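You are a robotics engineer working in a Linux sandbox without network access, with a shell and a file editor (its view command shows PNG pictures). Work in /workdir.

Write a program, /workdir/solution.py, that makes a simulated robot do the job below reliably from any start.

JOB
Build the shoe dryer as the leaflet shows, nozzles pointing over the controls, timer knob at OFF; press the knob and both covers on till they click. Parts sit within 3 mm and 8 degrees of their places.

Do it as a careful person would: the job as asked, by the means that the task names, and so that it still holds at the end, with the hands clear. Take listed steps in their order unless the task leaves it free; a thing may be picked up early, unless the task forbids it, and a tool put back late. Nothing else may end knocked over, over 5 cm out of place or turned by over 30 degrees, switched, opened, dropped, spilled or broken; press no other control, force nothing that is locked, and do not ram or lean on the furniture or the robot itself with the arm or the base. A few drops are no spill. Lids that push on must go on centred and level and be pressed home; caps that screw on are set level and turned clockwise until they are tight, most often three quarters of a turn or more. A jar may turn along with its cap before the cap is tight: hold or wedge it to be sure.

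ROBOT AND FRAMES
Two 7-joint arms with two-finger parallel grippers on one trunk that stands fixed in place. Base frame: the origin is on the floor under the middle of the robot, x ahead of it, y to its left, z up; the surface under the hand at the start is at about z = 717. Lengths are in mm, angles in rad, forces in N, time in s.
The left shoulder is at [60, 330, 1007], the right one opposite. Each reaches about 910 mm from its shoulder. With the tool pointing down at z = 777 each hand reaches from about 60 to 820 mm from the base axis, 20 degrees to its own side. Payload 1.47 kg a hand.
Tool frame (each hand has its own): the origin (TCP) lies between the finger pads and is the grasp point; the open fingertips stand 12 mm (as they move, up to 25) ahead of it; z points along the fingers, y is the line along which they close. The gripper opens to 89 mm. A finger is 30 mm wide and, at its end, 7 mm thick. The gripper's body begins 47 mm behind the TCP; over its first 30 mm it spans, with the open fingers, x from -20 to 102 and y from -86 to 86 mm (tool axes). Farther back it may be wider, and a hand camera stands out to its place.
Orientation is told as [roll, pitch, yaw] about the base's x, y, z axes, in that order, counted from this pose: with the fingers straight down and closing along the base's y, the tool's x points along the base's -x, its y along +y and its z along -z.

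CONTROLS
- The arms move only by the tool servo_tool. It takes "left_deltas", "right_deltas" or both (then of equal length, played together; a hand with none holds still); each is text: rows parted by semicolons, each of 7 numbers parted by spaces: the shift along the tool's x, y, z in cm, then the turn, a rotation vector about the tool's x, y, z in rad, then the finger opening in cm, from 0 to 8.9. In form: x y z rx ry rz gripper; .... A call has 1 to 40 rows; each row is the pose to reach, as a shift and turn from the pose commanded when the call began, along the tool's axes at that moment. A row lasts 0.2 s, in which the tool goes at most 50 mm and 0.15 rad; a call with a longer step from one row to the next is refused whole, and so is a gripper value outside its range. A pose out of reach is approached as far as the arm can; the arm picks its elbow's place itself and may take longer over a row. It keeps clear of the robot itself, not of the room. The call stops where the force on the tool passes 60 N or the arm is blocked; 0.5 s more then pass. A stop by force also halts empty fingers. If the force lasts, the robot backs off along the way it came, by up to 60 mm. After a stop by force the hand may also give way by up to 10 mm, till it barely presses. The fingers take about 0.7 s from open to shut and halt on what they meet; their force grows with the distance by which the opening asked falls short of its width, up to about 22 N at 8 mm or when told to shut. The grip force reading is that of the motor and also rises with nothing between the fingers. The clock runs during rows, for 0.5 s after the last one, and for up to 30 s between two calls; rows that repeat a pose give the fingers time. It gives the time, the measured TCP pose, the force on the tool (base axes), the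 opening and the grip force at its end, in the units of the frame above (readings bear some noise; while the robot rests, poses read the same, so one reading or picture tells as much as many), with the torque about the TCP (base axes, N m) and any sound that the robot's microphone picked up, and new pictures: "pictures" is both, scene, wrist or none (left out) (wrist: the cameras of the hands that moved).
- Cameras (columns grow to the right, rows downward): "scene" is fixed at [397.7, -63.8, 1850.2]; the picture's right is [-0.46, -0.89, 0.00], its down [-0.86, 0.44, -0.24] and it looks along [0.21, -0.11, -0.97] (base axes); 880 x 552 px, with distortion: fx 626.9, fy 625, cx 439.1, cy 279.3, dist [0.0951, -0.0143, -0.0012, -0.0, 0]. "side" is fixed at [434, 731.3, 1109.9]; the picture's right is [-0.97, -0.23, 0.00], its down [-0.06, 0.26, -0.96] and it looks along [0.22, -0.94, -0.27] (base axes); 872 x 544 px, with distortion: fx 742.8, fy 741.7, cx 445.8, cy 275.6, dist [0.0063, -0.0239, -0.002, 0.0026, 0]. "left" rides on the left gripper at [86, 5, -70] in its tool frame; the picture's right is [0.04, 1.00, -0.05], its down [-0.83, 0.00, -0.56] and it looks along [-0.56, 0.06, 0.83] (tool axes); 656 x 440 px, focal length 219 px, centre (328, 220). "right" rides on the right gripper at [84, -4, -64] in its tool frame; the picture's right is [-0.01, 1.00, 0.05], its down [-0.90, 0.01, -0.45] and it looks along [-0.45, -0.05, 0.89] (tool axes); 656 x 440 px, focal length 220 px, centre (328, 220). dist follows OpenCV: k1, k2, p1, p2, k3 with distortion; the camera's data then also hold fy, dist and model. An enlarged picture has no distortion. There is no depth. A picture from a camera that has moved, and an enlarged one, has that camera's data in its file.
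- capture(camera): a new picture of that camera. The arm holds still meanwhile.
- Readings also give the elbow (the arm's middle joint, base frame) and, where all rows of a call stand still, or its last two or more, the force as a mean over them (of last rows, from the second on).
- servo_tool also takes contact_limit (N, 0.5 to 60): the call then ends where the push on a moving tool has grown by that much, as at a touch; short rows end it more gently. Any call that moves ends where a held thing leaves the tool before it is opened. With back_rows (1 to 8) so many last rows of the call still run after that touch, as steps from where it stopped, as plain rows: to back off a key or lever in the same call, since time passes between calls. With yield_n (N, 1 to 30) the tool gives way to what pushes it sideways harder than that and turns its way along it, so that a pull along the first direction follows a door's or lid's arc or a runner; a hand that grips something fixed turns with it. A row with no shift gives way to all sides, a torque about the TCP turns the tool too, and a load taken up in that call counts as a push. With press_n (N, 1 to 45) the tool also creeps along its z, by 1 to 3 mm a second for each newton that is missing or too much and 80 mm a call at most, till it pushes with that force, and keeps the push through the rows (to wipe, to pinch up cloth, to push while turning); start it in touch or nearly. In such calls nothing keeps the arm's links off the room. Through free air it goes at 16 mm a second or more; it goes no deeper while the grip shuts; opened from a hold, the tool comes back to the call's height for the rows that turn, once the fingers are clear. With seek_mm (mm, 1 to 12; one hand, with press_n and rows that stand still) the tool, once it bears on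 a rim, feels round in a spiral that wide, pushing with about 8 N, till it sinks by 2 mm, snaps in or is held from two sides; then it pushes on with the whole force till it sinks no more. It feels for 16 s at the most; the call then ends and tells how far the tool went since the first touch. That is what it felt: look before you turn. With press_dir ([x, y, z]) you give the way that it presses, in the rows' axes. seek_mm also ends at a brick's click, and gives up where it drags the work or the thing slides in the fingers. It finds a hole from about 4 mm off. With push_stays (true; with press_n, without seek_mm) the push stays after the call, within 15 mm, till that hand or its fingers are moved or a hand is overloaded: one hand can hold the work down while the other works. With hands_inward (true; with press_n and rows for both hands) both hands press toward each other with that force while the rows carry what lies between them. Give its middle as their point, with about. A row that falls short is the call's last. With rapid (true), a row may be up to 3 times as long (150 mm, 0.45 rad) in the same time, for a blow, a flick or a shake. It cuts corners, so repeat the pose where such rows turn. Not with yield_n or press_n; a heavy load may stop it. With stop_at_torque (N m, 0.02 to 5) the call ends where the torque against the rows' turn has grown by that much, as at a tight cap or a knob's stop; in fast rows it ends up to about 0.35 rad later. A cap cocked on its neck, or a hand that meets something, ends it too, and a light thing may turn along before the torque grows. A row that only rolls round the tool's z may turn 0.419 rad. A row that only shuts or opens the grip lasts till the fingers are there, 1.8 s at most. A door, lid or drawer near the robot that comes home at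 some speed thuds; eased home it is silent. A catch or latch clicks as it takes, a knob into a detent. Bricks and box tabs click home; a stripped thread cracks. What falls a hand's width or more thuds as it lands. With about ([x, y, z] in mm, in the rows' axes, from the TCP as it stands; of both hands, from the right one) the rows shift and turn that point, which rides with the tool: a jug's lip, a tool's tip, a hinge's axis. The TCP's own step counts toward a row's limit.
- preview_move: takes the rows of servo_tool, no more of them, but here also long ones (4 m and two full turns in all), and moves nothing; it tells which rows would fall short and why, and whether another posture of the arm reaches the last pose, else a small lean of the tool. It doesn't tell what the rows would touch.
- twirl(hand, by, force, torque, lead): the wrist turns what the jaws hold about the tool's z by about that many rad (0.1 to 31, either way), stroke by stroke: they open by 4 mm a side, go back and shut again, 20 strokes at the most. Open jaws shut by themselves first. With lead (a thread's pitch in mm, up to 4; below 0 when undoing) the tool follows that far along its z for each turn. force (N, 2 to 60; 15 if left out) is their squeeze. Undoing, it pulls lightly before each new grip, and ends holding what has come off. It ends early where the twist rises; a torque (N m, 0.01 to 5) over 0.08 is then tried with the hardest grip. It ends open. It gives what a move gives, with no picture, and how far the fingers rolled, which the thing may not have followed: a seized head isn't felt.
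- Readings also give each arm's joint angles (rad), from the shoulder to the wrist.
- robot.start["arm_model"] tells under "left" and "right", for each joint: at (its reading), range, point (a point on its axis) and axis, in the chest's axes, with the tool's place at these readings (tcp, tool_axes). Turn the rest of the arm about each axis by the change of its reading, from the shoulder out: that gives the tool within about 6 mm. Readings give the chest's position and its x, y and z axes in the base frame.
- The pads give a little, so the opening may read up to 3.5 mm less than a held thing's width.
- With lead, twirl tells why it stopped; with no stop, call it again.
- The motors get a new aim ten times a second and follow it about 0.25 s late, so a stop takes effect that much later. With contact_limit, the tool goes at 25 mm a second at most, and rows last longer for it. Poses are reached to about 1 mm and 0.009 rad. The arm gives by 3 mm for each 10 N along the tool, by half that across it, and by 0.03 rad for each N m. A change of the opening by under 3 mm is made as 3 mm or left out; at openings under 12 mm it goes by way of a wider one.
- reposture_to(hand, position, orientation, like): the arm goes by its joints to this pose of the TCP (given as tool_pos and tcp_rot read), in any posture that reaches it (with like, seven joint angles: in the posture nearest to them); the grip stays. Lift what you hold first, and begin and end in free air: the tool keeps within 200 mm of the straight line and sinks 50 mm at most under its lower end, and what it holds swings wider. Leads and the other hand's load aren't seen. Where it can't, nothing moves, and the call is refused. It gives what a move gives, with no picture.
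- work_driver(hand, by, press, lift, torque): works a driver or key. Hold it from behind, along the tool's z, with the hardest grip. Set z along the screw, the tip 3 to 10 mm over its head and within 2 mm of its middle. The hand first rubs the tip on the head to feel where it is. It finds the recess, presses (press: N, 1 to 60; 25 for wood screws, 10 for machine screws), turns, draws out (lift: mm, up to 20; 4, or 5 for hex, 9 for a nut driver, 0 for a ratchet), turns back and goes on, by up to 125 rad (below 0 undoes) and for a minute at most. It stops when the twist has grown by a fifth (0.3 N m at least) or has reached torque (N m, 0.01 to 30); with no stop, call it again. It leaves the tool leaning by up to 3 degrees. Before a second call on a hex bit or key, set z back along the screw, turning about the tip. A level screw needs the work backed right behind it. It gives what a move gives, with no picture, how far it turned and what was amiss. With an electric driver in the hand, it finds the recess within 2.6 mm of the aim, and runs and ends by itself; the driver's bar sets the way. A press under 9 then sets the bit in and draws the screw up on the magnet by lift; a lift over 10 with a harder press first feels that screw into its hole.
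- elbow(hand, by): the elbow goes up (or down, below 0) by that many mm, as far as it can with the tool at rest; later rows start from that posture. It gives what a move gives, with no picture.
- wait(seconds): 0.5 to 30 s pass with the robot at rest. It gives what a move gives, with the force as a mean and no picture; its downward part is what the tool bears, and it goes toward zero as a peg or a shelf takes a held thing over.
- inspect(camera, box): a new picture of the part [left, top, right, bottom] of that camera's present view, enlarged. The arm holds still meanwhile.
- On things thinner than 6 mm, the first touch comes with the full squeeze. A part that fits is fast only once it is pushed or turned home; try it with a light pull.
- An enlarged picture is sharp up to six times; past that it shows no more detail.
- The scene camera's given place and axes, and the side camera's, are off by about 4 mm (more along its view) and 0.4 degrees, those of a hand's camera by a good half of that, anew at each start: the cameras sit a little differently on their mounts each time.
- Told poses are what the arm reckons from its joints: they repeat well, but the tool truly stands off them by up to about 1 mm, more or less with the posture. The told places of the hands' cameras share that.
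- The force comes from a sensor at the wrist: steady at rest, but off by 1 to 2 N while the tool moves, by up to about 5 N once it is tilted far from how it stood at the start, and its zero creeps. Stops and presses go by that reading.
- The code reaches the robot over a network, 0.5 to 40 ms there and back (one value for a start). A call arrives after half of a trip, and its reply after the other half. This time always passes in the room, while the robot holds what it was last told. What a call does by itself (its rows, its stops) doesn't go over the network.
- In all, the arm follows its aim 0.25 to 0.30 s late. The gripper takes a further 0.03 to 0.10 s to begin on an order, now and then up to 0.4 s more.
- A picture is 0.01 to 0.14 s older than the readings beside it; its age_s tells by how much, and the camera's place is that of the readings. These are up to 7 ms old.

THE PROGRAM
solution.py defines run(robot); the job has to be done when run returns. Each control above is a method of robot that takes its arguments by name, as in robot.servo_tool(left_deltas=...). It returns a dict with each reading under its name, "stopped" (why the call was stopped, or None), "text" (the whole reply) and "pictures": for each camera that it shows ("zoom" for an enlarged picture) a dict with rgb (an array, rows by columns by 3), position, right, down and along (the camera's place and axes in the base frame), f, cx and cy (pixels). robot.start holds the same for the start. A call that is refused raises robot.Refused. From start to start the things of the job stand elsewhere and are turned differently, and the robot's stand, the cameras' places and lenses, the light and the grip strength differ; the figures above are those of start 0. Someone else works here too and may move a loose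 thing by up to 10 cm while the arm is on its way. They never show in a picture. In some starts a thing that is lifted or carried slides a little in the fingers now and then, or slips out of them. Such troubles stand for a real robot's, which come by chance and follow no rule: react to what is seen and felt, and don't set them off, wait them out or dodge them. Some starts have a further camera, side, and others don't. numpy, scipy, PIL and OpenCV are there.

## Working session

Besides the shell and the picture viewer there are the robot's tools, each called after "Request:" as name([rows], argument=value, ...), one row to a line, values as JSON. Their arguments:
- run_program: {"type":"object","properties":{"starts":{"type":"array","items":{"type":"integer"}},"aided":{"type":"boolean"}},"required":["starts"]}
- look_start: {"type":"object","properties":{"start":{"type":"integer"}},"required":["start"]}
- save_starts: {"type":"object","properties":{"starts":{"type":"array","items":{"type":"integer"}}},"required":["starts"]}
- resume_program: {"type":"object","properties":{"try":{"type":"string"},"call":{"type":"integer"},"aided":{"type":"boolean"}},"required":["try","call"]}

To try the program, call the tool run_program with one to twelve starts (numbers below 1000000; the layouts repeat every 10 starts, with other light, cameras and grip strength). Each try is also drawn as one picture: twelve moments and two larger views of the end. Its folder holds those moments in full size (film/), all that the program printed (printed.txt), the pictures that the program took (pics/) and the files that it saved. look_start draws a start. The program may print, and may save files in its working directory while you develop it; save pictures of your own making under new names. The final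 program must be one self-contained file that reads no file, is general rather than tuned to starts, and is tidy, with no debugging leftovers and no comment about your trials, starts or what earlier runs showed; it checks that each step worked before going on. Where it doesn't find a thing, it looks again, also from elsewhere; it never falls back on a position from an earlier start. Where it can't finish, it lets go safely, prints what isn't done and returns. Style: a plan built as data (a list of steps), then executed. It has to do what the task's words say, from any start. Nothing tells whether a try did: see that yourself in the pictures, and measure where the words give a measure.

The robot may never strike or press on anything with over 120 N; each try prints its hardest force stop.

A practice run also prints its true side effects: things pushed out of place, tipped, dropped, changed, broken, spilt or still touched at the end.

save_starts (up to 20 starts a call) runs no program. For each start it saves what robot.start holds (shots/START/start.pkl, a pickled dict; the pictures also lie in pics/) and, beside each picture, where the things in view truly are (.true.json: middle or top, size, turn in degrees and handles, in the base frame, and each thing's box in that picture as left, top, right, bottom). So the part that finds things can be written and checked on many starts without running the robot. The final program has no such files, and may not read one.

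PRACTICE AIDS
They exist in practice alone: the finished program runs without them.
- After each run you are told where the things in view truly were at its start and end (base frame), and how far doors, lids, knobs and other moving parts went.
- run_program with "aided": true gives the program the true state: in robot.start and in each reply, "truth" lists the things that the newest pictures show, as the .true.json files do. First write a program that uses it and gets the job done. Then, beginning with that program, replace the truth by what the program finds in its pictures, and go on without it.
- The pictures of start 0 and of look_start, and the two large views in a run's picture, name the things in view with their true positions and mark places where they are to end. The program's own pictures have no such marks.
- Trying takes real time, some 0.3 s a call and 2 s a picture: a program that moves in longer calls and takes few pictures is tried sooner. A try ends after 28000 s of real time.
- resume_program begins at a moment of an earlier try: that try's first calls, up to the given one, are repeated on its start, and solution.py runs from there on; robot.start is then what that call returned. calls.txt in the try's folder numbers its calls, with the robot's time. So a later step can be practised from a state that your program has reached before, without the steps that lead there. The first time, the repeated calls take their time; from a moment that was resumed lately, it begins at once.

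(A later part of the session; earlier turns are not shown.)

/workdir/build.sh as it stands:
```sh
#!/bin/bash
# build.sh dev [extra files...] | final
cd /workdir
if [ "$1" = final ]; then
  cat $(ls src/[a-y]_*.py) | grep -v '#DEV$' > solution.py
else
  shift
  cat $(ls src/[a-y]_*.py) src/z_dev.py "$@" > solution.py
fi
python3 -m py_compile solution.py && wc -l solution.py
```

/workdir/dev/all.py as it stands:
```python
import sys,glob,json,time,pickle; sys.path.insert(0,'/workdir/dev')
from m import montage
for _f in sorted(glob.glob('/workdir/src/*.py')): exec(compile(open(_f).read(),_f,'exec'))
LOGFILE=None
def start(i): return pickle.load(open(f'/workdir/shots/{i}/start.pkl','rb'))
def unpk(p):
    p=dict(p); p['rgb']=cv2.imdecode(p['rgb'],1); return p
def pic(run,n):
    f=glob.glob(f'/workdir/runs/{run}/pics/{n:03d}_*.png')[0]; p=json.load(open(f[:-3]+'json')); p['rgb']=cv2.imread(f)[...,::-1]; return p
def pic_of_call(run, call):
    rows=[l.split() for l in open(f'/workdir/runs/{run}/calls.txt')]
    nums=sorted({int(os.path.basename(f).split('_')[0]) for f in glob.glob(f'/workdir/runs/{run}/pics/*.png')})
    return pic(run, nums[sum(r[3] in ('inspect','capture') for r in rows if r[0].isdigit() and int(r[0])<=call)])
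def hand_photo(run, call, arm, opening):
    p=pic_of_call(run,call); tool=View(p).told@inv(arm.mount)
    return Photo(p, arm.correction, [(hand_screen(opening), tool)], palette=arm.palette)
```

```bash
cd /workdir && sed -n 1960,2370p solution.py
```

```text
    if kind.name in TUBE_LENGTH:
        alike += [turned(T, X * np.pi, kind.shape.middle) for T in alike]
    shorts = (6, 9, 12, 15) if kind.name == "fan wheel" else (0,)
    return [Spot(shifted(step.seat(base) @ T, Z * short), step.depth * kind.scale - short, 0.15 * short, host, step, short)
            for T in alike for short in shorts]


def spots_on_board(bench, kind, rests, but=()):
    """These rests, turned all ways, at roomy places for the left arm, for the right one and for both."""
    board = bench.board
    grid = apply(board.pose, list(itertools.product(*(np.arange(45 - half, half - 44, 15) for half in board.half), [0])))
    others = [apply(T, shape.cloud) for shape, T in bench.bodies(but)]
    room = cKDTree(np.vstack(others + [bench.clutter])[:, :2]).query(grid[:, :2])[0]
    reaches = np.array([length((grid - arm.shoulder)[:, :2]) for arm in bench.arms])
    worth = np.minimum(room, 75) + 0.3 * np.minimum(-board.beyond(grid).max(1), 80)
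    places = {np.argmax(worth - 0.4 * np.maximum(reach - 600, 0) - 0.02 * length(grid - board.pose[:3, 3]))
              for reach in (*reaches, reaches.max(0))}
    spans = [length(apply(rest, kind.shape.corners)[:, :2]).max() for rest in rests]
    return [Spot(pose(grid[k]) @ spin(yaw) @ rest, cost=(25 / (room[k] - span + 10)) ** 2)
            for k in places for rest, span in zip(rests, spans) if room[k] > span + 4
            for yaw in heading(board.pose[:, 0]) + np.arange(8) * np.pi / 4]


def stations_for(bench, thing, at_need=False, away_from=None):
    """Spots at which the thing stays put: on the board, and for a nozzle also in the free holders.

    At need it may also be let go a little above the board.
    """
    kind, upright = thing.kind, thing.pose[2, 2] > 0.8
    if kind.name == "nozzle":
        rests = kind.rests[1:len(kind.usual)] if kind.lies_as_usual(thing.pose) else kind.rests[1:]
    elif upright:
        rests = kind.rests[:1]
    elif kind.is_round:
        rests = kind.rests[:1] + [kind.rests[2] @ spin(angle) for angle in np.arange(8) * np.pi / 4]
    else:
        rests = kind.rests
    stations = spots_on_board(bench, kind, rests, () if away_from else (thing,))
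    stations += [Spot(shifted(spot.pose, Z * 12), cost=spot.cost + 3, short=12) for spot in stations if at_need]
    if kind.name == "nozzle":
        parts = bench.cloud_of([other for other in bench.known((thing,)) if other.kind.name != "holder"])
        spots = [Spot(holder.pose @ spin(yaw), HOLDER_HEIGHT, 0.3, holder)
                 for holder in bench.known() if holder.kind.name == "holder" for yaw in (0, np.pi)]
        stations += [spot for spot in spots if parts.query(apply(spot.pose, kind.shape.cloud))[0].min() > 4]
    return [spot for spot in stations if not away_from or length(spot.pose[:3, 3] - away_from.middle) > 130]


def tipping_spots(bench, thing):
    """Spots from which a thing that lies on an awkward side tips over onto a handy one, once let go."""
    kind, spots = thing.kind, []
    handy = kind.rests[1 if kind.name == "nozzle" else 0][:3, :3]
    if handy[2] @ thing.pose[2, :3] > 0.7:
        return spots
    for axis in (X, Y, -X, -Y):
        heights = [apply(kind.grounded(rot(axis * np.radians(k)) @ handy), kind.shape.weight_at)[2] for k in range(90)]
        balance = np.radians(np.cumprod(np.diff(heights) > 0).sum())
        for share in (0.4, 0.54, 0.61, 0.68):
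            tilted = rot(axis * share * balance) @ handy
            spots += [Spot(spot.pose, cost=spot.cost + 6 * share, fall=np.cross(Z, spot.pose[:3, :3] @ tilted.T @ axis))
                      for spot in spots_on_board(bench, kind, [kind.grounded(tilted)], (thing,))]
    return spots


def best_move(bench, things, goals, without=()):
    """The first move of the cheapest chain for any of the things; stations and skewed grasps only at need."""
    moves = []
    for fair, with_stations, skewed in [(0, False, False), (7, True, False), (np.inf, True, True)]:
        if goals and all(move.cost > fair for move in moves):
            planners = (Planner(bench, thing, goals, stations_for(bench, thing, skewed) if with_stations else (),
                                skewed, without) for thing in things if not (skewed and thing.kind.is_round))
            moves += filter(None, (planner.first_move() for planner in planners))
    return min(moves, key=lambda move: move.cost, default=None)


def clearing_move(bench, thing, plan, depth=2):
    """A move that takes away a neighbour of the thing which spoils the plan. The plan takes the things to leave out."""
    neighbours = sorted((other for other in bench.known((thing,)) if other in bench.loose()),
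                        key=lambda other: length((other.middle - thing.middle)[:2]))[:5]
    if not depth or not neighbours or not plan(neighbours):
        return None
    for other in neighbours[::-1]:
        fewer = [blocker for blocker in neighbours if blocker is not other]
        if fewer and plan(fewer):
            neighbours = fewer
    for blocker in neighbours:
        away = functools.partial(best_move, bench, [blocker], stations_for(bench, blocker, True, thing))
        if move := away(()) or clearing_move(bench, blocker, away, depth - 1):
            return move
    return None


def spare_reach(bench, kind, T):
    """How much farther an arm could stretch at the nearest grasp of a part at this pose."""
    tools = T @ np.array([grasp for grasp, *_ in grasps_of(kind, False)])
    return max(arm.posture(tools[tools[:, 2, 2] < -0.7])["slack"].max(initial=-200) for arm in bench.arms)


def nearest_to_rake(body, rake, T):
    """The point of a body that is nearest to a rake at T, and the way from the rake to it."""
    points = apply(body[1], body[0].cloud)
    local = apply(inv(T), points)
    gaps = local - np.clip(local, rake.shape.corners.min(0), rake.shape.corners.max(0))
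    k = length(gaps).argmin()
    return points[k], T[:3, :3] @ gaps[k]


def raked(thing, rake, T, ahead):
    """Where a thing lies after every 12 mm that a rake is drawn ahead from T: (distance, pose)."""
    shape, P = thing.body
    for distance in range(2, 97, 2):
        at, normal = nearest_to_rake((shape, P), rake, shifted(T, ahead * (distance - 5)))
        centre, push = apply(P, shape.weight_at), unit(unit(normal * [1, 1, 0]) + 0.4 * ahead)
        turn = np.cross(at - centre, push)[2] / (0.7 * shape.radius)
        step = max(5 - length(normal), 0) / (1 + turn ** 2)
        P = shifted(turned(P, Z * step * turn / (0.7 * shape.radius), centre), step * push)
        if distance % 12 == 0:
            yield distance, P


def raking_spots(bench, thing, rake, without):
    """Spots behind a thing from which a rake pushes it to where it is nearer or has more room, never off the board."""
    shape, start = thing.body
    others = cKDTree(np.vstack([apply(T, other.cloud) for other, T in bench.bodies((thing, *without))] + [bench.clutter]))
    inward = heading(min((arm.shoulder - thing.middle for arm in bench.arms), key=length))

    def room(cloud, T):
        return np.minimum(others.query(apply(T, cloud[::3]), distance_upper_bound=40)[0], 40)

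    def overhang(T):
        return np.maximum(bench.board.beyond(apply(T, shape.middle)), -40)

    def worth(T):
        return (room(shape.cloud, T).mean() + min(spare_reach(bench, thing.kind, T), 70)
                - overhang(T).sum() - 2 * bench.sunk(shape, T))

    spots, at_present = [], worth(start)
    angles = np.radians([0, 15, -15, 30, -30, 45, -45, 65, -65, 90, -90])
    for angle, aside, tilt in itertools.product(angles, (0, 22, -22, 34, -34), (0.3, 0.5, 0.7, 0.9)):
        ahead, across, _ = rot(Z * (inward + angle)).T
        T = shifted(rake.grounded(rot(Z * inward) @ rot(Y * tilt) @ rot(Z * np.pi / 2)), Z * (bench.board.z + 3))
        to_thing = thing.middle + aside * across - T[:3, 3]
        T = shifted(T, to_thing - T[:3, 2] * to_thing[2] / T[2, 2])
        while length(nearest_to_rake(thing.body, rake, T)[1]) < 6:
            T = shifted(T, -2 * ahead)
        for distance, P in raked(thing, rake, T, ahead):
            if (np.any(overhang(P) > np.maximum(overhang(start) + 3, -15))
                    or room(shape.cloud, P).min() < min(room(shape.cloud, start).min(), 7) - 2):
                break
            if (gain := worth(P) - at_present - 0.1 * distance) > 2:
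                cost = 500 / gain + tilt + 10 * angle ** 2
                spots.append(Spot(T, thing.corners[:, 2].max() - bench.board.z, cost, short=3, drag=ahead * distance))
    free = (spot for spot in sorted(spots, key=lambda spot: spot.cost)
            if all(room(rake.shape.cloud, shifted(spot.pose, offset)).min() > 8 for offset in spot.offsets))
    return [replace(spot, pose=spot.pose @ spin(yaw)) for spot in itertools.islice(free, 60) for yaw in (0, np.pi)]


def raking_move(bench, thing, without):
    """A move in which a long tube serves as a rake for the thing."""
    rakes = [other for other in bench.known((thing,)) if other.kind.name == "long tube"]
    rakes = [rake for rake in rakes if not rake.fitted] or rakes
    return rakes and best_move(bench, rakes, raking_spots(bench, thing, rakes[0].kind, without), without)


def is_stranded(bench, thing, steps):
    """Whether no hand could take the thing once all the other parts are fitted."""
    kinds, later = {other.kind.name: other.kind for other in bench.things}, copy.copy(bench)
    later.things = [other for other in bench.things if not other.kind.grips]
    later.things += [Thing(kinds[step.part], step.seat(bench.base), True) for step in steps]
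    places = stations_for(later, thing, True)
    return not any(Planner(later, thing, places, (), skewed).first_move() for skewed in (False, True))


def remedies(bench, thing, goals):
    """Moves that make a thing easier to take to the goals, the most direct first; None for each that cannot be made."""
    direct, tipping = (functools.partial(best_move, bench, [thing], spots) for spots in (goals, tipping_spots(bench, thing)))
    raking = functools.partial(raking_move, bench, thing)
    yield tipping(())
    yield clearing_move(bench, thing, direct) or clearing_move(bench, thing, tipping)
    yield raking(()) or clearing_move(bench, thing, raking)


def touch_on(bench, thing):
    """The easiest way to lay an edge of the shut fingertips level on the thing's top: the arm and the tool's pose."""
    cloud = apply(thing.pose, thing.kind.shape.skin)
    crown = cloud[cloud[:, 2] > cloud[:, 2].max() - 2]
    top = crown.mean(0) if thing.kind.name == "nozzle" else np.r_[thing.middle[:2], crown[:, 2].mean()]
    tips, found = oblong(2 * PAD_HALF_WIDTH, 14, fingertips(0)), []
    for axis, lean, yaw in itertools.product((X, Y), 0.15 * np.arange(-6, 7), np.arange(24) * np.pi / 12):
        R = rot(Z * yaw) @ TOOL_DOWN @ rot(axis * lean)
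        corners = tips @ R.T
        found.append((pose(top - corners[corners[:, 2] < corners[:, 2].min() + 0.1].mean(0), R), abs(lean)))
    poses, leans = map(np.array, zip(*found))
    costs = np.array([2 * arm.strain(poses, 1.0) + arm.strain(shifted(poses, Z * 10), 1.0)
                      + 3 * leans + length(arm.shoulder - top) / 40
                      + 0.3 * length(rotvec(poses[:, :3, :3] @ arm.pose[:3, :3].T)) for arm in bench.arms])
    rooms = [Room(bench, arm, (thing,)) for arm in bench.arms]
    for hand, k in zip(*np.unravel_index(np.argsort(costs, None)[:np.isfinite(costs).sum()], costs.shape)):
        if rooms[hand].freedom(np.array([shifted(poses[k], Z * up) for up in (8, 25)]), 0).min() > 6:
            return bench.arms[hand], poses[k]
    raise Trouble(f"the fingers cannot get on top of the {thing.kind.name}")


# ======================================================================================
# Keeping track of where things are
# ======================================================================================

TOLD_TABLE_HEIGHT = 717.0
CONTENTS = {"nozzle": 4, "drip cup": 4, "air filter": 1, "fan wheel": 1, "intake cover": 1, "long tube": 2,
            "short tube": 2, "cedar cover": 1, "cedar block": 1, "timer knob": 1, "holder": 4, "peg": 4}
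SIGHT, HIGH_SIGHT = unit([-0.5, 0, 1]), unit([-0.25, 0, 1])     # lines of sight in the tool frame


class Eyes:
    """Takes the pictures, and keeps the bench true to them."""

    def __init__(self, robot, arms):
        self.robot, self.arms = robot, arms
        self.correction, self.palette = np.eye(4), None
        self.handled = []       # the corners of parts as they were taken or let go since the last review
        self.sought = []        # parts that were looked for all over, in vain
        self.overview = Photo(take_picture(robot, "scene", None))
        self.bench = Bench(arms, find_board(self.overview, TOLD_TABLE_HEIGHT + BOARD_THICKNESS))

    def from_scene(self, region):
        picture = mosaic(self.robot, "scene", self.overview, region.corners(), 3)
        return Photo(picture, self.correction, [arm.screen() for arm in self.arms], palette=self.palette)

    def region(self, centre, half):
        return Slab(pose([*centre[:2], self.bench.board.z], self.bench.board.pose[:3, :3]), np.ones(2) * half)

    @property
    def everywhere(self):
        return Slab(self.bench.board.pose, self.bench.board.half + [180, 120])

    def go_and_see(self, arm, target, distances, bonus, sight=SIGHT):
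        room = Room(self.bench, arm)
        for T in itertools.islice(room.viewpoints(target, distances, sight, 0, bonus), 5):
            if room.route(arm.aim, T, 0):
                travel(self.bench, arm, T, 0)
                return True
        return False

    def go_near(self, thing):
        """Brings a hand's camera close to the thing, and gives that arm."""
        for arm in sorted(self.arms, key=lambda a: length(a.shoulder - thing.middle)):
            if self.go_and_see(arm, thing.middle, [170, 210, 260], lambda sights, _: -sights[:, 2]):
                return arm
        raise Trouble(f"no hand can get a look at the {thing.kind.name}")

    # ---- the first look round

    def survey(self):
        """Measures the base, the cameras and the kit's scale; finds the parts and what stands round them."""
        bench, shape = self.bench, Shape(*base_form(), spacing=2.5)
        guess = find_base(self.overview, bench.board, shape)
        views, rounds = [], []
        for arm in self.arms:
            views += [(arm.side, photo) for photo in self.views_of_base(arm, guess[:3, 3])]
            rounds += [(arm.side, photos) for photos in self.views_round_board(arm)]
        rest(bench, self.arms)
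        self.overview = Photo(take_picture(self.robot, "scene", None))
        whole = self.from_scene(self.everywhere)
        views += [(side, photo) for side, photos in rounds for photo in photos]
        views.append(("scene", whole.crop(apply(guess, shape.corners), 50)))
        sightings = [(camera, photo, locate_base(photo, shape, guess)) for camera, photo in views
                     if photo.open_to(apply(guess, shape.corners)).mean() > 0.7]
        sightings = [(camera, photo, fit) for camera, photo, fit in sightings
                     if (fit.support > 0.7 and fit.doubt < 1) or camera == "scene"]
        if len(sightings) < 3:
            raise Trouble("the hands' cameras do not show the base")
        base_pose, scale, corrections = calibrate(sightings, guess)

        self.correction = corrections["scene"]
        for photo in (self.overview, whole):
            photo.correct(self.correction)
        for camera, photo in views:
            photo.correct(corrections[camera])
        kinds = make_kinds(scale)
        bench.board = find_board(self.overview, base_pose[2, 3] - scale * BASE_HEIGHT)
        bench.base = Thing(kinds["base"], base_pose)
        bench.things = [bench.base] + [Thing(kinds[name]) for name, count in CONTENTS.items() for _ in range(count)]
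        self.palette = whole.palette = Palette([whole], bench.deck, bench.board)
        for arm in self.arms:
            own = [photo for side, photo in views if side == arm.side] or [whole]
            arm.correction, arm.palette = corrections[arm.side], Palette(own, bench.deck, bench.board)

        points = np.vstack([np.zeros((0, 3))] + [edge_points(photos[0], photos[1:]) for _, photos in rounds])
        bench.note_leaflet(points)
        find_missing(bench, whole, self.everywhere, bench.things)
        bench.note_clutter(points)
        self.search_by_hand(bench.missing())
        self.sought = bench.missing()
        bench.note_clutter(points)

    def views_of_base(self, arm, target):
        turns = []

        def novelty(sights, rotations):
            apart = [np.minimum(length(rotvec(rotations @ R.T)), 1.5) + 2 * np.minimum(length(sights - R @ SIGHT), 0.6)
                     for R in turns]
            return 3 * np.min(apart, 0) if turns else 0

        while len(turns) < 3 and self.go_and_see(arm, target, [240, 280, 330, 390], novelty):
            turns.append(arm.pose[:3, :3])
            yield arm.photo()

    def views_round_board(self, arm):
        """Groups of four photos of the board's ends and of its far side, each taken a little apart."""
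        board = self.bench.board
        for side, far in [(-1, 0), (0, 1), (1, 0)]:
            target = apply(board.pose, [side * (board.half[0] + 60), far * board.half[1], 110])
            wanted = unit(board.pose[:3, :3] @ [0.55 * side, 0.6, -1])
            if arm is min(self.arms, key=lambda a: length(a.shoulder - target)) and self.go_and_see(
                    arm, target, [420, 490, 570], lambda sights, _: -5 * length(sights - wanted), HIGH_SIGHT):
                first, back = arm.aim, unit((arm.shoulder - arm.aim[:3, 3]) * [1, 1, 0])
                inward = np.cross(Z, back) * np.sign(np.cross(Z, back) @ (board.pose - first)[:3, 3])
                photos = [arm.photo()]
                for offset in (60 * back, 60 * back + 60 * inward, 15 * back + 60 * inward):
                    travel(self.bench, arm, shifted(first, offset))
                    photos.append(arm.photo())
                yield photos[2:] + photos[:2]

    # ---- from above

    def review(self):
        """With the arms at rest, looks closely at all that has changed since the last time."""
        bench = self.bench
        rest(bench, self.arms)
        self.follow_base()
        before, self.overview = self.overview, Photo(take_picture(self.robot, "scene", None), self.correction)
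        change = np.log((self.overview.blurred(1.1) + 15) / (before.blurred(1.1) + 15))
        inside = outline_mask(self.overview, self.everywhere.corners())
        changed = (np.abs(change - np.median(change[inside], 0)).max(2) > 0.11) & inside
        while self.handled:
            changed |= outline_mask(self.overview, self.handled.pop())
        count, labels = cv2.connectedComponents(cv2.dilate(changed.astype(np.uint8), disc(31)))
        places = []
        for patch in (changed & (labels == label) for label in range(1, count)):
            if patch.sum() > 12:
                points = apply(inv(bench.board.pose), self.overview.on_level(pixels_of(patch), bench.board.z))
                middle = apply(bench.board.pose, (points.min(0) + points.max(0)) / 2)
                region = self.region(middle, np.ptp(points[:, :2], axis=0) / 2 + 60)
                places.append((self.from_scene(region), region))
                for thing in bench.known():
                    if thing.kind.grips and patch[silhouette(self.overview, *thing.body)].mean() > 0.05:
                        self.check_from_above(thing, places[-1][0])
        for photo, region in places:
            find_missing(bench, photo, region, bench.things)
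        if lost := [thing for thing in bench.missing() if thing not in self.sought]:
            self.look_again(lost)
        self.sought = bench.missing()

    def follow_base(self):
        """The base stands loose on the board. Finds it again, however far it has been pushed."""
        bench, (shape, T) = self.bench, self.bench.base.body
        level, best = spring((30, 30, 0.01), (0.01, 0.01, 10)), Fit(T)
        near = [(np.zeros(3), 0)]
        far = sorted(((np.array([x, y, 0]), yaw) for x, y in itertools.product(range(-105, 106, 15), repeat=2)
                      for yaw in (0, 0.2, -0.2) if np.hypot(x, y) < 115), key=lambda push: length(push[0]) + 200 * abs(push[1]))
        for margin, pushes in ((25, near), (140, far)):
            photo = self.from_scene(Slab(T, bench.deck.half + margin))
            coarse = photo.crop(apply(T, shape.corners), margin, 1.0)
            for shift, yaw in pushes:
                fit = fit_shape(shape, shifted(T, shift) @ spin(yaw), [coarse], level, reaches=(12, 8, 5, 3))
                riders = [(thing.kind.shape, fit.pose @ inv(T) @ thing.pose) for thing in bench.known() if thing.fitted]
                best = fit_shape(shape, fit.pose, [photo], level, riders, (3, 2, 1.5, 1)) if fit.support > 0.3 else fit
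                if best.support > 0.65:
                    if np.dot(gap(best.pose, T), (1, 100)) > 1.2:
                        bench.move_base(best.pose)
                    return
        raise Trouble("the base is not in sight")

    def check_from_above(self, thing, photo):
        fit = fit_at_rest(self.bench, thing.kind, thing.pose, photo, (thing,), fit_part if thing.fitted else fit_from_around)
        if fit.seen < 3 * thing.kind.shape.radius:
            return
        if fit.support < (0.3 if thing.fitted else 0.55):
            thing.pose, thing.fitted = None, False
        elif not thing.fitted and np.dot(gap(fit.pose, thing.pose), (1, 20)) > 3:
            thing.pose = fit.pose
        elif length(apply(fit.pose, thing.kind.shape.middle) - thing.middle) > 3:
            thing.fitted = False

    def search_by_hand(self, things):
        """Looks all over with the hands' cameras till every thing is found; first where the resting arms hide most."""
        bench = self.bench
        targets = apply(bench.board.pose, [[*bench.board.half * place, 20]
                                           for place in itertools.product((-1, -0.5, 0, 0.5, 1), (-0.6, 0.6))])
        for target in sorted(targets, key=lambda target: min(length(arm.shoulder - target) for arm in self.arms)):
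            if all(thing.pose is not None for thing in things):
                break
            arm = min(self.arms, key=lambda a: length(a.shoulder - target))
            region = self.region(target, 150)
            if self.go_and_see(arm, target, [300, 360, 420], lambda sights, _: -4 * sights[:, 2], HIGH_SIGHT):
                find_missing(bench, arm.photo(region.corners()), region, things)
        rest(bench, self.arms)

    def look_again(self, things):
        """Takes a fresh and close look at things that could not be found or taken."""
        for thing in things:
            with contextlib.suppress(Trouble):
                if thing.pose is not None:
                    self.look_closely(self.go_near(thing), thing)
        if any(thing.pose is None for thing in things):
            rest(self.bench, self.arms)
            find_missing(self.bench, self.from_scene(self.everywhere), self.everywhere, things)
            self.search_by_hand(things)

    # ---- from the hand

    def look_closely(self, arm, thing):
```

```bash
cd /workdir && sed -n 2370,2710p solution.py
```

```text
    def look_closely(self, arm, thing):
        """Brings the pose of a loose thing up to date from the hand's camera."""
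        bench, kind, middle = self.bench, thing.kind, thing.middle
        self.handled.append(thing.corners)
        photo = arm.photo(thing.corners, 30)
        unsure = [offset for offset in np.outer([-12, -6, 6, 12, 18, 24], unit(self.overview.eye - middle))
                  if bench.sunk(kind.shape, shifted(thing.pose, offset)) < 4]
        fit = fit_from_around(kind, thing.pose, [photo], bench.bodies((thing,)), rest_spring(lift=2, tilt=5), unsure)
        if fit.seen < 70:
            return
        thing.pose = None
        if fit.support < 0.75 or not kind.lies_as_usual(fit.pose):
            least = max(fit.support - 0.02 * (not kind.lies_as_usual(fit.pose)), 0.65)
            find_missing(bench, photo, self.region(middle, 30 + 2 * kind.shape.radius), [thing], least)
        if thing.pose is None and fit.support > (0.65 if thing.doubtful else 0.5):
            thing.pose, thing.doubtful = shifted(fit.pose, Z * bench.sunk(kind.shape, fit.pose)), False
        if thing.pose is None:
            bench.phantoms.append((kind, middle))
            raise Trouble(f"the {kind.name} is not where it was seen")

    def look_in_hand(self, arm, more_photos=()):
        """Brings the pose of what the hand holds up to date."""
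        thing = arm.load
        photos, others = [arm.photo(thing.corners, 12), *more_photos], self.bench.bodies((thing,))
        pads, axes = apply(arm.pose, Z * (fingertips(arm.opening) - 6)), arm.pose[:3, :3]
        stiffness = spring((3, 1, 3), (2, 6, 2), axes)
        best = fit_part(thing.kind, thing.pose, photos, others, stiffness, (3, 2, 1.5, 1, 0.7))
        slips = [(0 * Y, 0 * Y, 0.88)] + [(Y * size, 0 * Y, 0.88) for size in (0.1, -0.1)]
        slips += [(0 * Y, way * size, 0.8) for size in (6, -6) for way in (Z, X)]
        slips += [(way * size, 0 * Y, 0.72) for size in (0.22, -0.22, 0.45, -0.45) for way in (Y, X)]
        for turn, shift, good_enough in slips:
            if best.support < good_enough:
                start = shifted(turned(thing.pose, axes @ turn, pads), axes @ shift)
                fit = fit_part(thing.kind, start, photos, others, stiffness / 9, (6, 4, 3, 2, 1.5, 1, 0.7))
                best = fit if fit.support > best.support + 0.02 else best
        if best.support > 0.4:
            thing.pose = best.pose
            arm.hold(thing)

    def seat_as_seen(self, arm, spot):
        """The spot's pose as this hand's camera shows it now, and the photos."""
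        if spot.host is None:
            return spot.pose, []
        photos = [arm.photo(spot.pose[None, :3, 3] + Z * spot.depth, 50), arm.photo()]
        for give, reaches in [(1.5, (3, 2, 1.5, 1, 0.7)), (8, (9, 6, 4, 3, 2, 1.5, 1, 0.7))]:
            fit = fit_shape(*spot.host.body, photos, spring((give, give, 1), (0.4, 0.4, 0.7 * give)),
                            self.bench.bodies((spot.host,)), reaches)
            if fit.support > 0.75 or fit.seen < 60:
                break
        seat = fit.pose @ inv(spot.host.pose) @ spot.pose
        if fit.support < 0.45 and fit.seen > 60:
            raise Trouble(f"the {spot.host.kind.name} is not where it was seen")
        return seat, photos

    def misfit(self, arm, thing, spot):
        """How a part that was let go lies off its seat: aside, above, and in its angle."""
        seat, photos = self.seat_as_seen(arm, replace(spot, host=self.bench.base))
        seat, others = shifted(seat, -Z * spot.short), self.bench.bodies((thing,))
        photos[1] = arm.photo(thing.corners, 15)
        fit = max((fit_part(thing.kind, T, photos, others, spring((0.7, 0.7, 5), (2, 2, 6)), (3, 2, 1.5, 1, 0.7))
                   for T in (seat, thing.pose)), key=lambda fit: fit.support)
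        off = inv(seat) @ fit.pose
        turn = rotvec(off[:3, :3]) * [1, 1, thing.kind.turns == 1 or not thing.kind.is_round]
        shift = (fit.pose - seat)[:3, 3]
        if fit.support < 0.35 and fit.seen > 60:
            thing.pose = None
            raise Trouble(f"the {thing.kind.name} is not in its seat")
        thing.pose = spot.end @ off
        return length(shift[:2]), shift[2], length(turn)


# ======================================================================================
# The work
# ======================================================================================

MOST_TURNS, MOST_FAILURES = 90, 10


class Worker:
    """Takes parts, puts them in place, and checks each of these acts."""

    def __init__(self, eyes, steps):
        self.eyes, self.bench, self.steps = eyes, eyes.bench, steps
        self.stumped = False    # whether the last turn found nothing to do, and took a closer look instead
        self.trying = []        # the tool poses of the move that is under way
        self.errand = None      # the last move, if it took a thing only part of the way to a place that is no seat

    def advance(self):
        """Does one thing toward one of the steps that are due."""
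        bench, due, tasks = self.bench, due_steps(self.steps), []
        for step in due:
            things = [thing for thing in bench.loose() if thing.kind.name == step.part]
            goals = goals_for(step, self.steps, bench.base, things[0].kind)
            tasks.append(([thing for thing in things if thing.pose is not None], goals))
            for thing, goal in itertools.product(*tasks[-1]):
                distance, angle = gap(thing.pose, goal.end)
                if distance < 0.5 * step.depth + 2 and angle < 0.2 and thing.checks < 2 + step.clicks:
                    return self.finish(self.eyes.go_near(thing), thing, goal)
        move = next(filter(None, self.moves_for(due, tasks)), None)
        self.stumped, self.errand = move is None, None
        if self.stumped:
            self.eyes.look_again([thing for thing in bench.loose() if any(step.part == thing.kind.name for step in due)])
            raise Trouble(f"no {due[0].part} could be found and taken")
        move = self.grip(move)
        if move.thing.clicked and gap(move.thing.pose, move.target.pose)[0] < 5:
            return self.turn(move)
        move = self.lift(move)
        if move.target not in move.goals and not move.goals[0].step:
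            self.errand = move
        return self.put(move)

    def moves_for(self, due, tasks):
        """Moves toward the tasks, (things, goals), the best first; None for each that cannot be made."""
        bench, goals_of = self.bench, {thing: goals for things, goals in tasks[::-1] for thing in things}
        if self.errand and self.errand.thing.pose is not None:
            yield best_move(bench, [self.errand.thing], self.errand.goals)
        for thing in bench.on_base():
            if thing in bench.loose() and not thing.clicked and thing.fetches < 4:
                thing.fetches += 1
                yield best_move(bench, [thing], [goal for things, goals in tasks if thing in things for goal in goals])
                yield best_move(bench, [thing], stations_for(bench, thing, True))
        if any(step.part == "long tube" for step in due):    # once fitted, the tubes are in the way and no rake is at hand
            for thing in bench.known():
                if (thing.kind.name in ("nozzle", "short tube") and not thing.fitted and thing.fetches < 4
                        and is_stranded(bench, thing, self.steps)):
                    thing.fetches += 1
                    places = goals_of.get(thing) or stations_for(bench, thing, True)
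                    yield best_move(bench, [thing], places)
                    yield from remedies(bench, thing, places)
        for things, goals in tasks:
            yield best_move(bench, things, goals)
        if self.stumped:
            for moves in zip(*(remedies(bench, *task) for task in goals_of.items())):
                yield from moves

    def grip(self, move):
        """Shuts the fingers on the thing. Gives the move as it stands after the looks from close by."""
        bench, thing = self.bench, move.thing
        for tolerance in (1.5, 3, 5, 5):
            self.trying = [thing.pose @ move.grasp]
            travel(bench, move.arm, thing.pose @ move.grasp @ pose(-Z * STAND_OFF), move.openings[0])
            self.eyes.look_closely(move.arm, thing)
            if np.dot(gap(thing.pose @ move.grasp, move.source.pose @ move.grasp), (1, 20)) > tolerance:
                move = self.plan(thing, move.goals)
            distance, angle = gap(move.arm.pose, thing.pose @ move.grasp @ pose(-Z * STAND_OFF))
            if distance < 12 and angle < 0.2:
                break
        else:
            raise Trouble(f"the {thing.kind.name} does not look the same twice")
        arm, goal = move.arm, thing.pose @ move.grasp
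        arm.glide(goal @ pose(-Z * (STAND_OFF - 10)), 15, move.openings[0])
        arm.free_force = arm.force
        if arm.glide(goal @ inv(arm.pose) @ arm.aim, 4, contact_limit=5):
            if gap(arm.pose, goal)[0] > 3:
                raise Trouble(f"the fingers met something on their way to the {thing.kind.name}")
            arm.glide(shifted(arm.aim, Z))
        arm.set_opening(move.width - 10)
        if arm.opening < arm.asked_opening + 3:
            raise Trouble(f"the fingers missed the {thing.kind.name}")
        thing.pose, thing.fitted = arm.pose @ inv(move.grasp), False
        arm.hold(thing)
        return move

    def turn(self, move):
        """A part that has clicked would take the base along if it were lifted, so it is only turned in its seat."""
        arm, thing, spot = move.arm, move.thing, move.target
        arm.glide(turned(arm.aim, Z * rotvec(spot.pose[:3, :3] @ thing.pose[:3, :3].T), thing.middle), stop_at_torque=0.2)
        self.let_go(arm, move.openings[1])
        thing.checks, self.trying = 0, []
        self.finish(arm, thing, spot)

    def lift(self, move):
        """Lifts the gripped thing clear. Gives the move as it stands after a look at it."""
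        arm, thing, below = move.arm, move.thing, move.arm.aim
        if arm.glide(shifted(below, Z * move.source.rise), 5, contact_limit=20) or (arm.free_force - arm.force)[2] > 2.5:
            arm.glide(below, 3)
            self.let_go(arm, move.openings[0])
            raise Trouble(f"the {thing.kind.name} is caught")
        self.eyes.look_in_hand(arm)
        distance, angle = gap(inv(arm.load_pose), move.grasp)
        return self.plan(thing, move.goals) if distance > 3 or angle > 0.08 else move

    def plan(self, thing, goals):
        move = best_move(self.bench, [thing], goals)
        if move is None:
            raise Trouble(f"the {thing.kind.name} cannot be put in place as it lies")
        return move

    def put(self, move):
        arm, thing, spot = move.arm, move.thing, move.target
        self.trying.append(spot.pose @ inv(arm.load_pose))
        travel(self.bench, arm, shifted(self.trying[-1], Z * spot.rise))
        arm.clicked = False
        for attempt in range(3):
            seat, photos = self.eyes.seat_as_seen(arm, spot)
            self.eyes.look_in_hand(arm, photos[:1])
            if self.lower(arm, seat, spot, feel=attempt > 0):
                break
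            arm.glide(shifted(arm.pose, Z * (seat[2, 3] + spot.rise - thing.pose[2, 3])), 5, contact_limit=25)
        else:
            raise Trouble(f"the {thing.kind.name} does not go into its seat")
        if spot.drag is not None:
            return self.rake(arm, spot)
        self.let_go(arm, move.openings[1], spot.fall)
        self.bench.tried.append((self.trying[0], 1))
        thing.checks, thing.clicked, self.trying = 0, arm.clicked, []
        return spot.step and self.finish(arm, thing, spot)

    def lower(self, arm, seat, spot, feel):
        """Lowers the load onto or into its seat. Tells whether it is far enough in to be let go."""
        def height():
            return arm.load.pose[2, 3] - seat[2, 3]

        arm.settle_at(shifted(seat, Z * (spot.depth + 4)) @ inv(arm.load_pose))
        beyond = 0 if spot.short else 1.5
        if spot.host is None:
            arm.glide(shifted(arm.aim, -Z * (height() + beyond)), 1.5, contact_limit=3)
            return height() < 5
        for _ in range(5):
            before = height()
            arm.glide(shifted(arm.aim, -Z * (before + beyond)), 2, contact_limit=6)
            stuck = before - height() < 0.7
            if stuck and feel and height() > spot.depth - 4:
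                feel = False
                arm.push_down(10, seek_mm=4)
            elif stuck or height() < 2.5:
                break
        return height() < (2.5 if spot.short else np.clip(0.45 * spot.depth, 2, 7))

    def let_go(self, arm, opening, fall=None):
        self.eyes.handled += [arm.load.corners] if arm.load else []
        arm.load = None
        if length(arm.force) > 5:
            arm.follow([arm.pose])
        arm.set_opening(max(opening, arm.opening + 4) if fall is None else arm.opening + 6)
        if fall is not None:
            arm.glide(shifted(arm.aim, 20 * fall), 3)
        arm.glide(arm.aim @ pose(-Z * STAND_OFF), 10)

    def finish(self, arm, thing, spot):
        """Checks a part in its seat, and presses it home where it has to click or stands proud."""
        name, step = thing.kind.name, spot.step
        thing.checks += 1
        aside, above, angle = self.eyes.misfit(arm, thing, spot)
        if aside < 4 and angle < 0.15 and (above > 1.8 or aside > 1.8 or (step.clicks and not thing.clicked)):
            arm = self.press(thing, step.clicks)
            aside, above, angle = self.eyes.misfit(arm, thing, spot)
        if aside > 4 or angle > 0.1:
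            thing.checks += 2
            raise Trouble(f"the {name} sits askew")
        if aside > 2.5 or above > (2.2 if thing.checks < 2 else 2.9):
            raise Trouble(f"the {name} is not home")
        if step.clicks and not thing.clicked and (thing.checks < 2 or above > 1):
            raise Trouble(f"the {name} has not clicked")
        thing.pose, thing.fitted, thing.checks, step.thing = spot.end, True, 0, thing

    def press(self, thing, till_it_clicks):
        """Presses on the thing with shut fingers. Gives the arm that did it."""
        arm, touch = touch_on(self.bench, thing)
        travel(self.bench, arm, shifted(touch, Z * 10) @ pose(-Z * 15), 0)
        arm.clicked = False
        arm.glide(shifted(touch, Z * 10), 5, contact_limit=3)
        arm.glide(shifted(touch, -Z * 12), 2.5, contact_limit=3)
        for force in (16, 26, 33, 39, 45) if till_it_clicks else (10 * thing.checks,):
            if arm.push_down(force, slant=0.2 if thing.checks % 2 else 0.1) or arm.clicked:
                break
        arm.glide(shifted(touch, Z * 5), 12)
        arm.glide(shifted(touch, Z * 25) @ pose(-Z * 20), 12)
        thing.clicked |= arm.clicked
        return arm

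    def rake(self, arm, spot):
        """Draws the tube that the hand holds along, and then puts it away."""
        tube = arm.load
        arm.glide(shifted(arm.aim, spot.drag), 4, contact_limit=8)
        arm.glide(shifted(arm.aim, Z * spot.rise), 5)
        seats = [goal for step in due_steps(self.steps) if step.part == tube.kind.name
                 for goal in goals_for(step, self.steps, self.bench.base, tube.kind)]
        self.put(self.plan(tube, seats or stations_for(self.bench, tube, True)))

    def recover(self):
        """Notes the move that failed, sets down what a hand holds, and draws the hands back from the work."""
        self.bench.tried, self.trying = self.bench.tried + [(T, 3) for T in self.trying], []
        for arm in self.bench.arms:
            if arm.load:
                with contextlib.suppress(Trouble):
                    if move := best_move(self.bench, [arm.load], stations_for(self.bench, arm.load, True)):
                        self.put(move)
            with contextlib.suppress(Trouble):
                if arm.load:
                    arm.glide(shifted(arm.aim, -Z * self.bench.above_floor(arm.load.corners).min()), 4, contact_limit=4)
            if gap(arm.pose, arm.home)[0] > 15 and (arm.load or Room(self.bench, arm).freedom(arm.pose[None], arm.opening)[0] < 6):
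                self.let_go(arm, arm.opening + 10)


def execute(worker, steps):
    """Works through the steps in the leaflet's order; a step that has come undone is done again."""
    failures = done = 0
    for turn in itertools.count():
        try:
            worker.eyes.review()
            before, done = done, sum(step.done for step in steps)
            if done > before:
                failures, worker.bench.tried = 0, []
            if done == len(steps) or failures >= MOST_FAILURES or turn >= MOST_TURNS:
                return
            worker.advance()
        except Exception as trouble:    # whatever went wrong, the hands must not stay in the work
            print(f"Trying anew: {trouble}.")
            worker.recover()
            if (failures := failures + 1) > MOST_FAILURES:
                return


def look_round(robot):
    """Gives eyes that know the work place, or None."""
    arms = [Arm(robot, side) for side in HANDS]
    for arm in arms:
        arm.go_home_first()
    for _ in range(3):
        try:
            eyes = Eyes(robot, arms)
            eyes.survey()
            return eyes
        except Exception as trouble:
            print(f"Looking anew: {trouble}.")
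    return None


def run(robot):
    steps = leaflet_steps()
    if eyes := look_round(robot):
        execute(Worker(eyes, steps), steps)
    left = [step.part for step in steps if not step.done]
    print(f"Not fitted: {', '.join(left)}." if left else "The shoe dryer is built.")
```

```bash
cd /workdir && cat dev/cfg.json && ./build.sh dev && cat dev/lg.sh && cat dev/stats.py | head -60 && cat dev/endview.py && df -h /workdir | tail -1
```

```text
{}
2849 solution.py
#!/bin/bash
# lg.sh run_dir : a short account
grep -E "TROUBLE|FITTED|sought|leant|blocked" /workdir/runs/$1/log.txt | cut -c1-${2:-150} | sed -e 's/FITTED /+/' -e 's/ False$//' -e 's/^ *//' | tr '\n' ';'; echo; tail -n 3 /workdir/runs/$1/printed.txt | grep -v "Trying anew"
import re,glob,sys,numpy as np,collections
np.set_printoptions(precision=1,suppress=True,linewidth=200)
D=collections.defaultdict(list); L=collections.defaultdict(list)
num=lambda s:[float(v) for v in s.split()]
for f in sorted(glob.glob('/workdir/runs/*/log.txt')):
    if int(f.split('/')[3][:3])<int(sys.argv[1]): continue
    seat=None; name=None; pf=None
    for l in open(f):
        if m:=re.search(r'MOVE (.*?) (left|right) ',l): name=m[1]
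        if m:=re.search(r'seat ([a-z ]+) ([\d.]+) ([\d.]+) ([\d.]+) \[(.*?)\]',l): seat=[float(m[3])]+num(m[5])
        if m:=re.search(r'misfit ([a-z ]+) ([\d.]+) ([\d.]+) \[(.*?)\] \[(.*?)\]',l):
            s,t=np.array(num(m[4])),num(m[5]); a=s+seat[1:]
            D[m[1]].append([seat[0],np.hypot(*s[:2]),s[2],np.hypot(*a[:2]),a[2],np.hypot(*t[:2]),abs(t[2])])
        if m:=re.search(r' F \[(.*?)\]',l):
            F=num(m[1])
            if "'contact_limit': 20" in l: L[name].append(F[2])
for k,v in D.items():
    v=np.array(v); print('%-13s n=%3d'%(k,len(v)),' '.join('%s %s'%(n,np.percentile(v[:,i],[5,50,95,100])) for i,n in enumerate(['seen','aside','above','abs aside','abs above','tilt','yaw'])))
for k,v in L.items(): print(k,len(v),np.sort(v)[:4],np.max(v))
exec(open('/workdir/dev/all.py').read())
ims=[]
for r in sys.argv[1:]:
    f=f'/workdir/runs/{r}.pkl' if '/' in r else sorted(glob.glob(f'/workdir/runs/{r}/ck/[0-9]*.pkl'))[-1]
    w,=fetch(f); b=w.bench; ph=w.eyes.overview
    flat=from_above(ph,Slab(b.base.pose@pose([0,-20,0]),np.array([260,170])),0.8)
    im=draw(flat,[t.body for t in b.known() if t in b.loose()],1); cv2.putText(im,f[-24:],(5,15),0,0.5,(0,0,255)); ims.append(im)
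    print(f[-24:],[(t.kind.name,show(inv(b.base.pose)@t.pose)) for t in b.known() if t in b.loose()][:3],[t.kind.name for t in b.missing()])
montage(ims,2,'/workdir/v/a.png',1)
/dev/vda        252G   13G   69G  16% /
```

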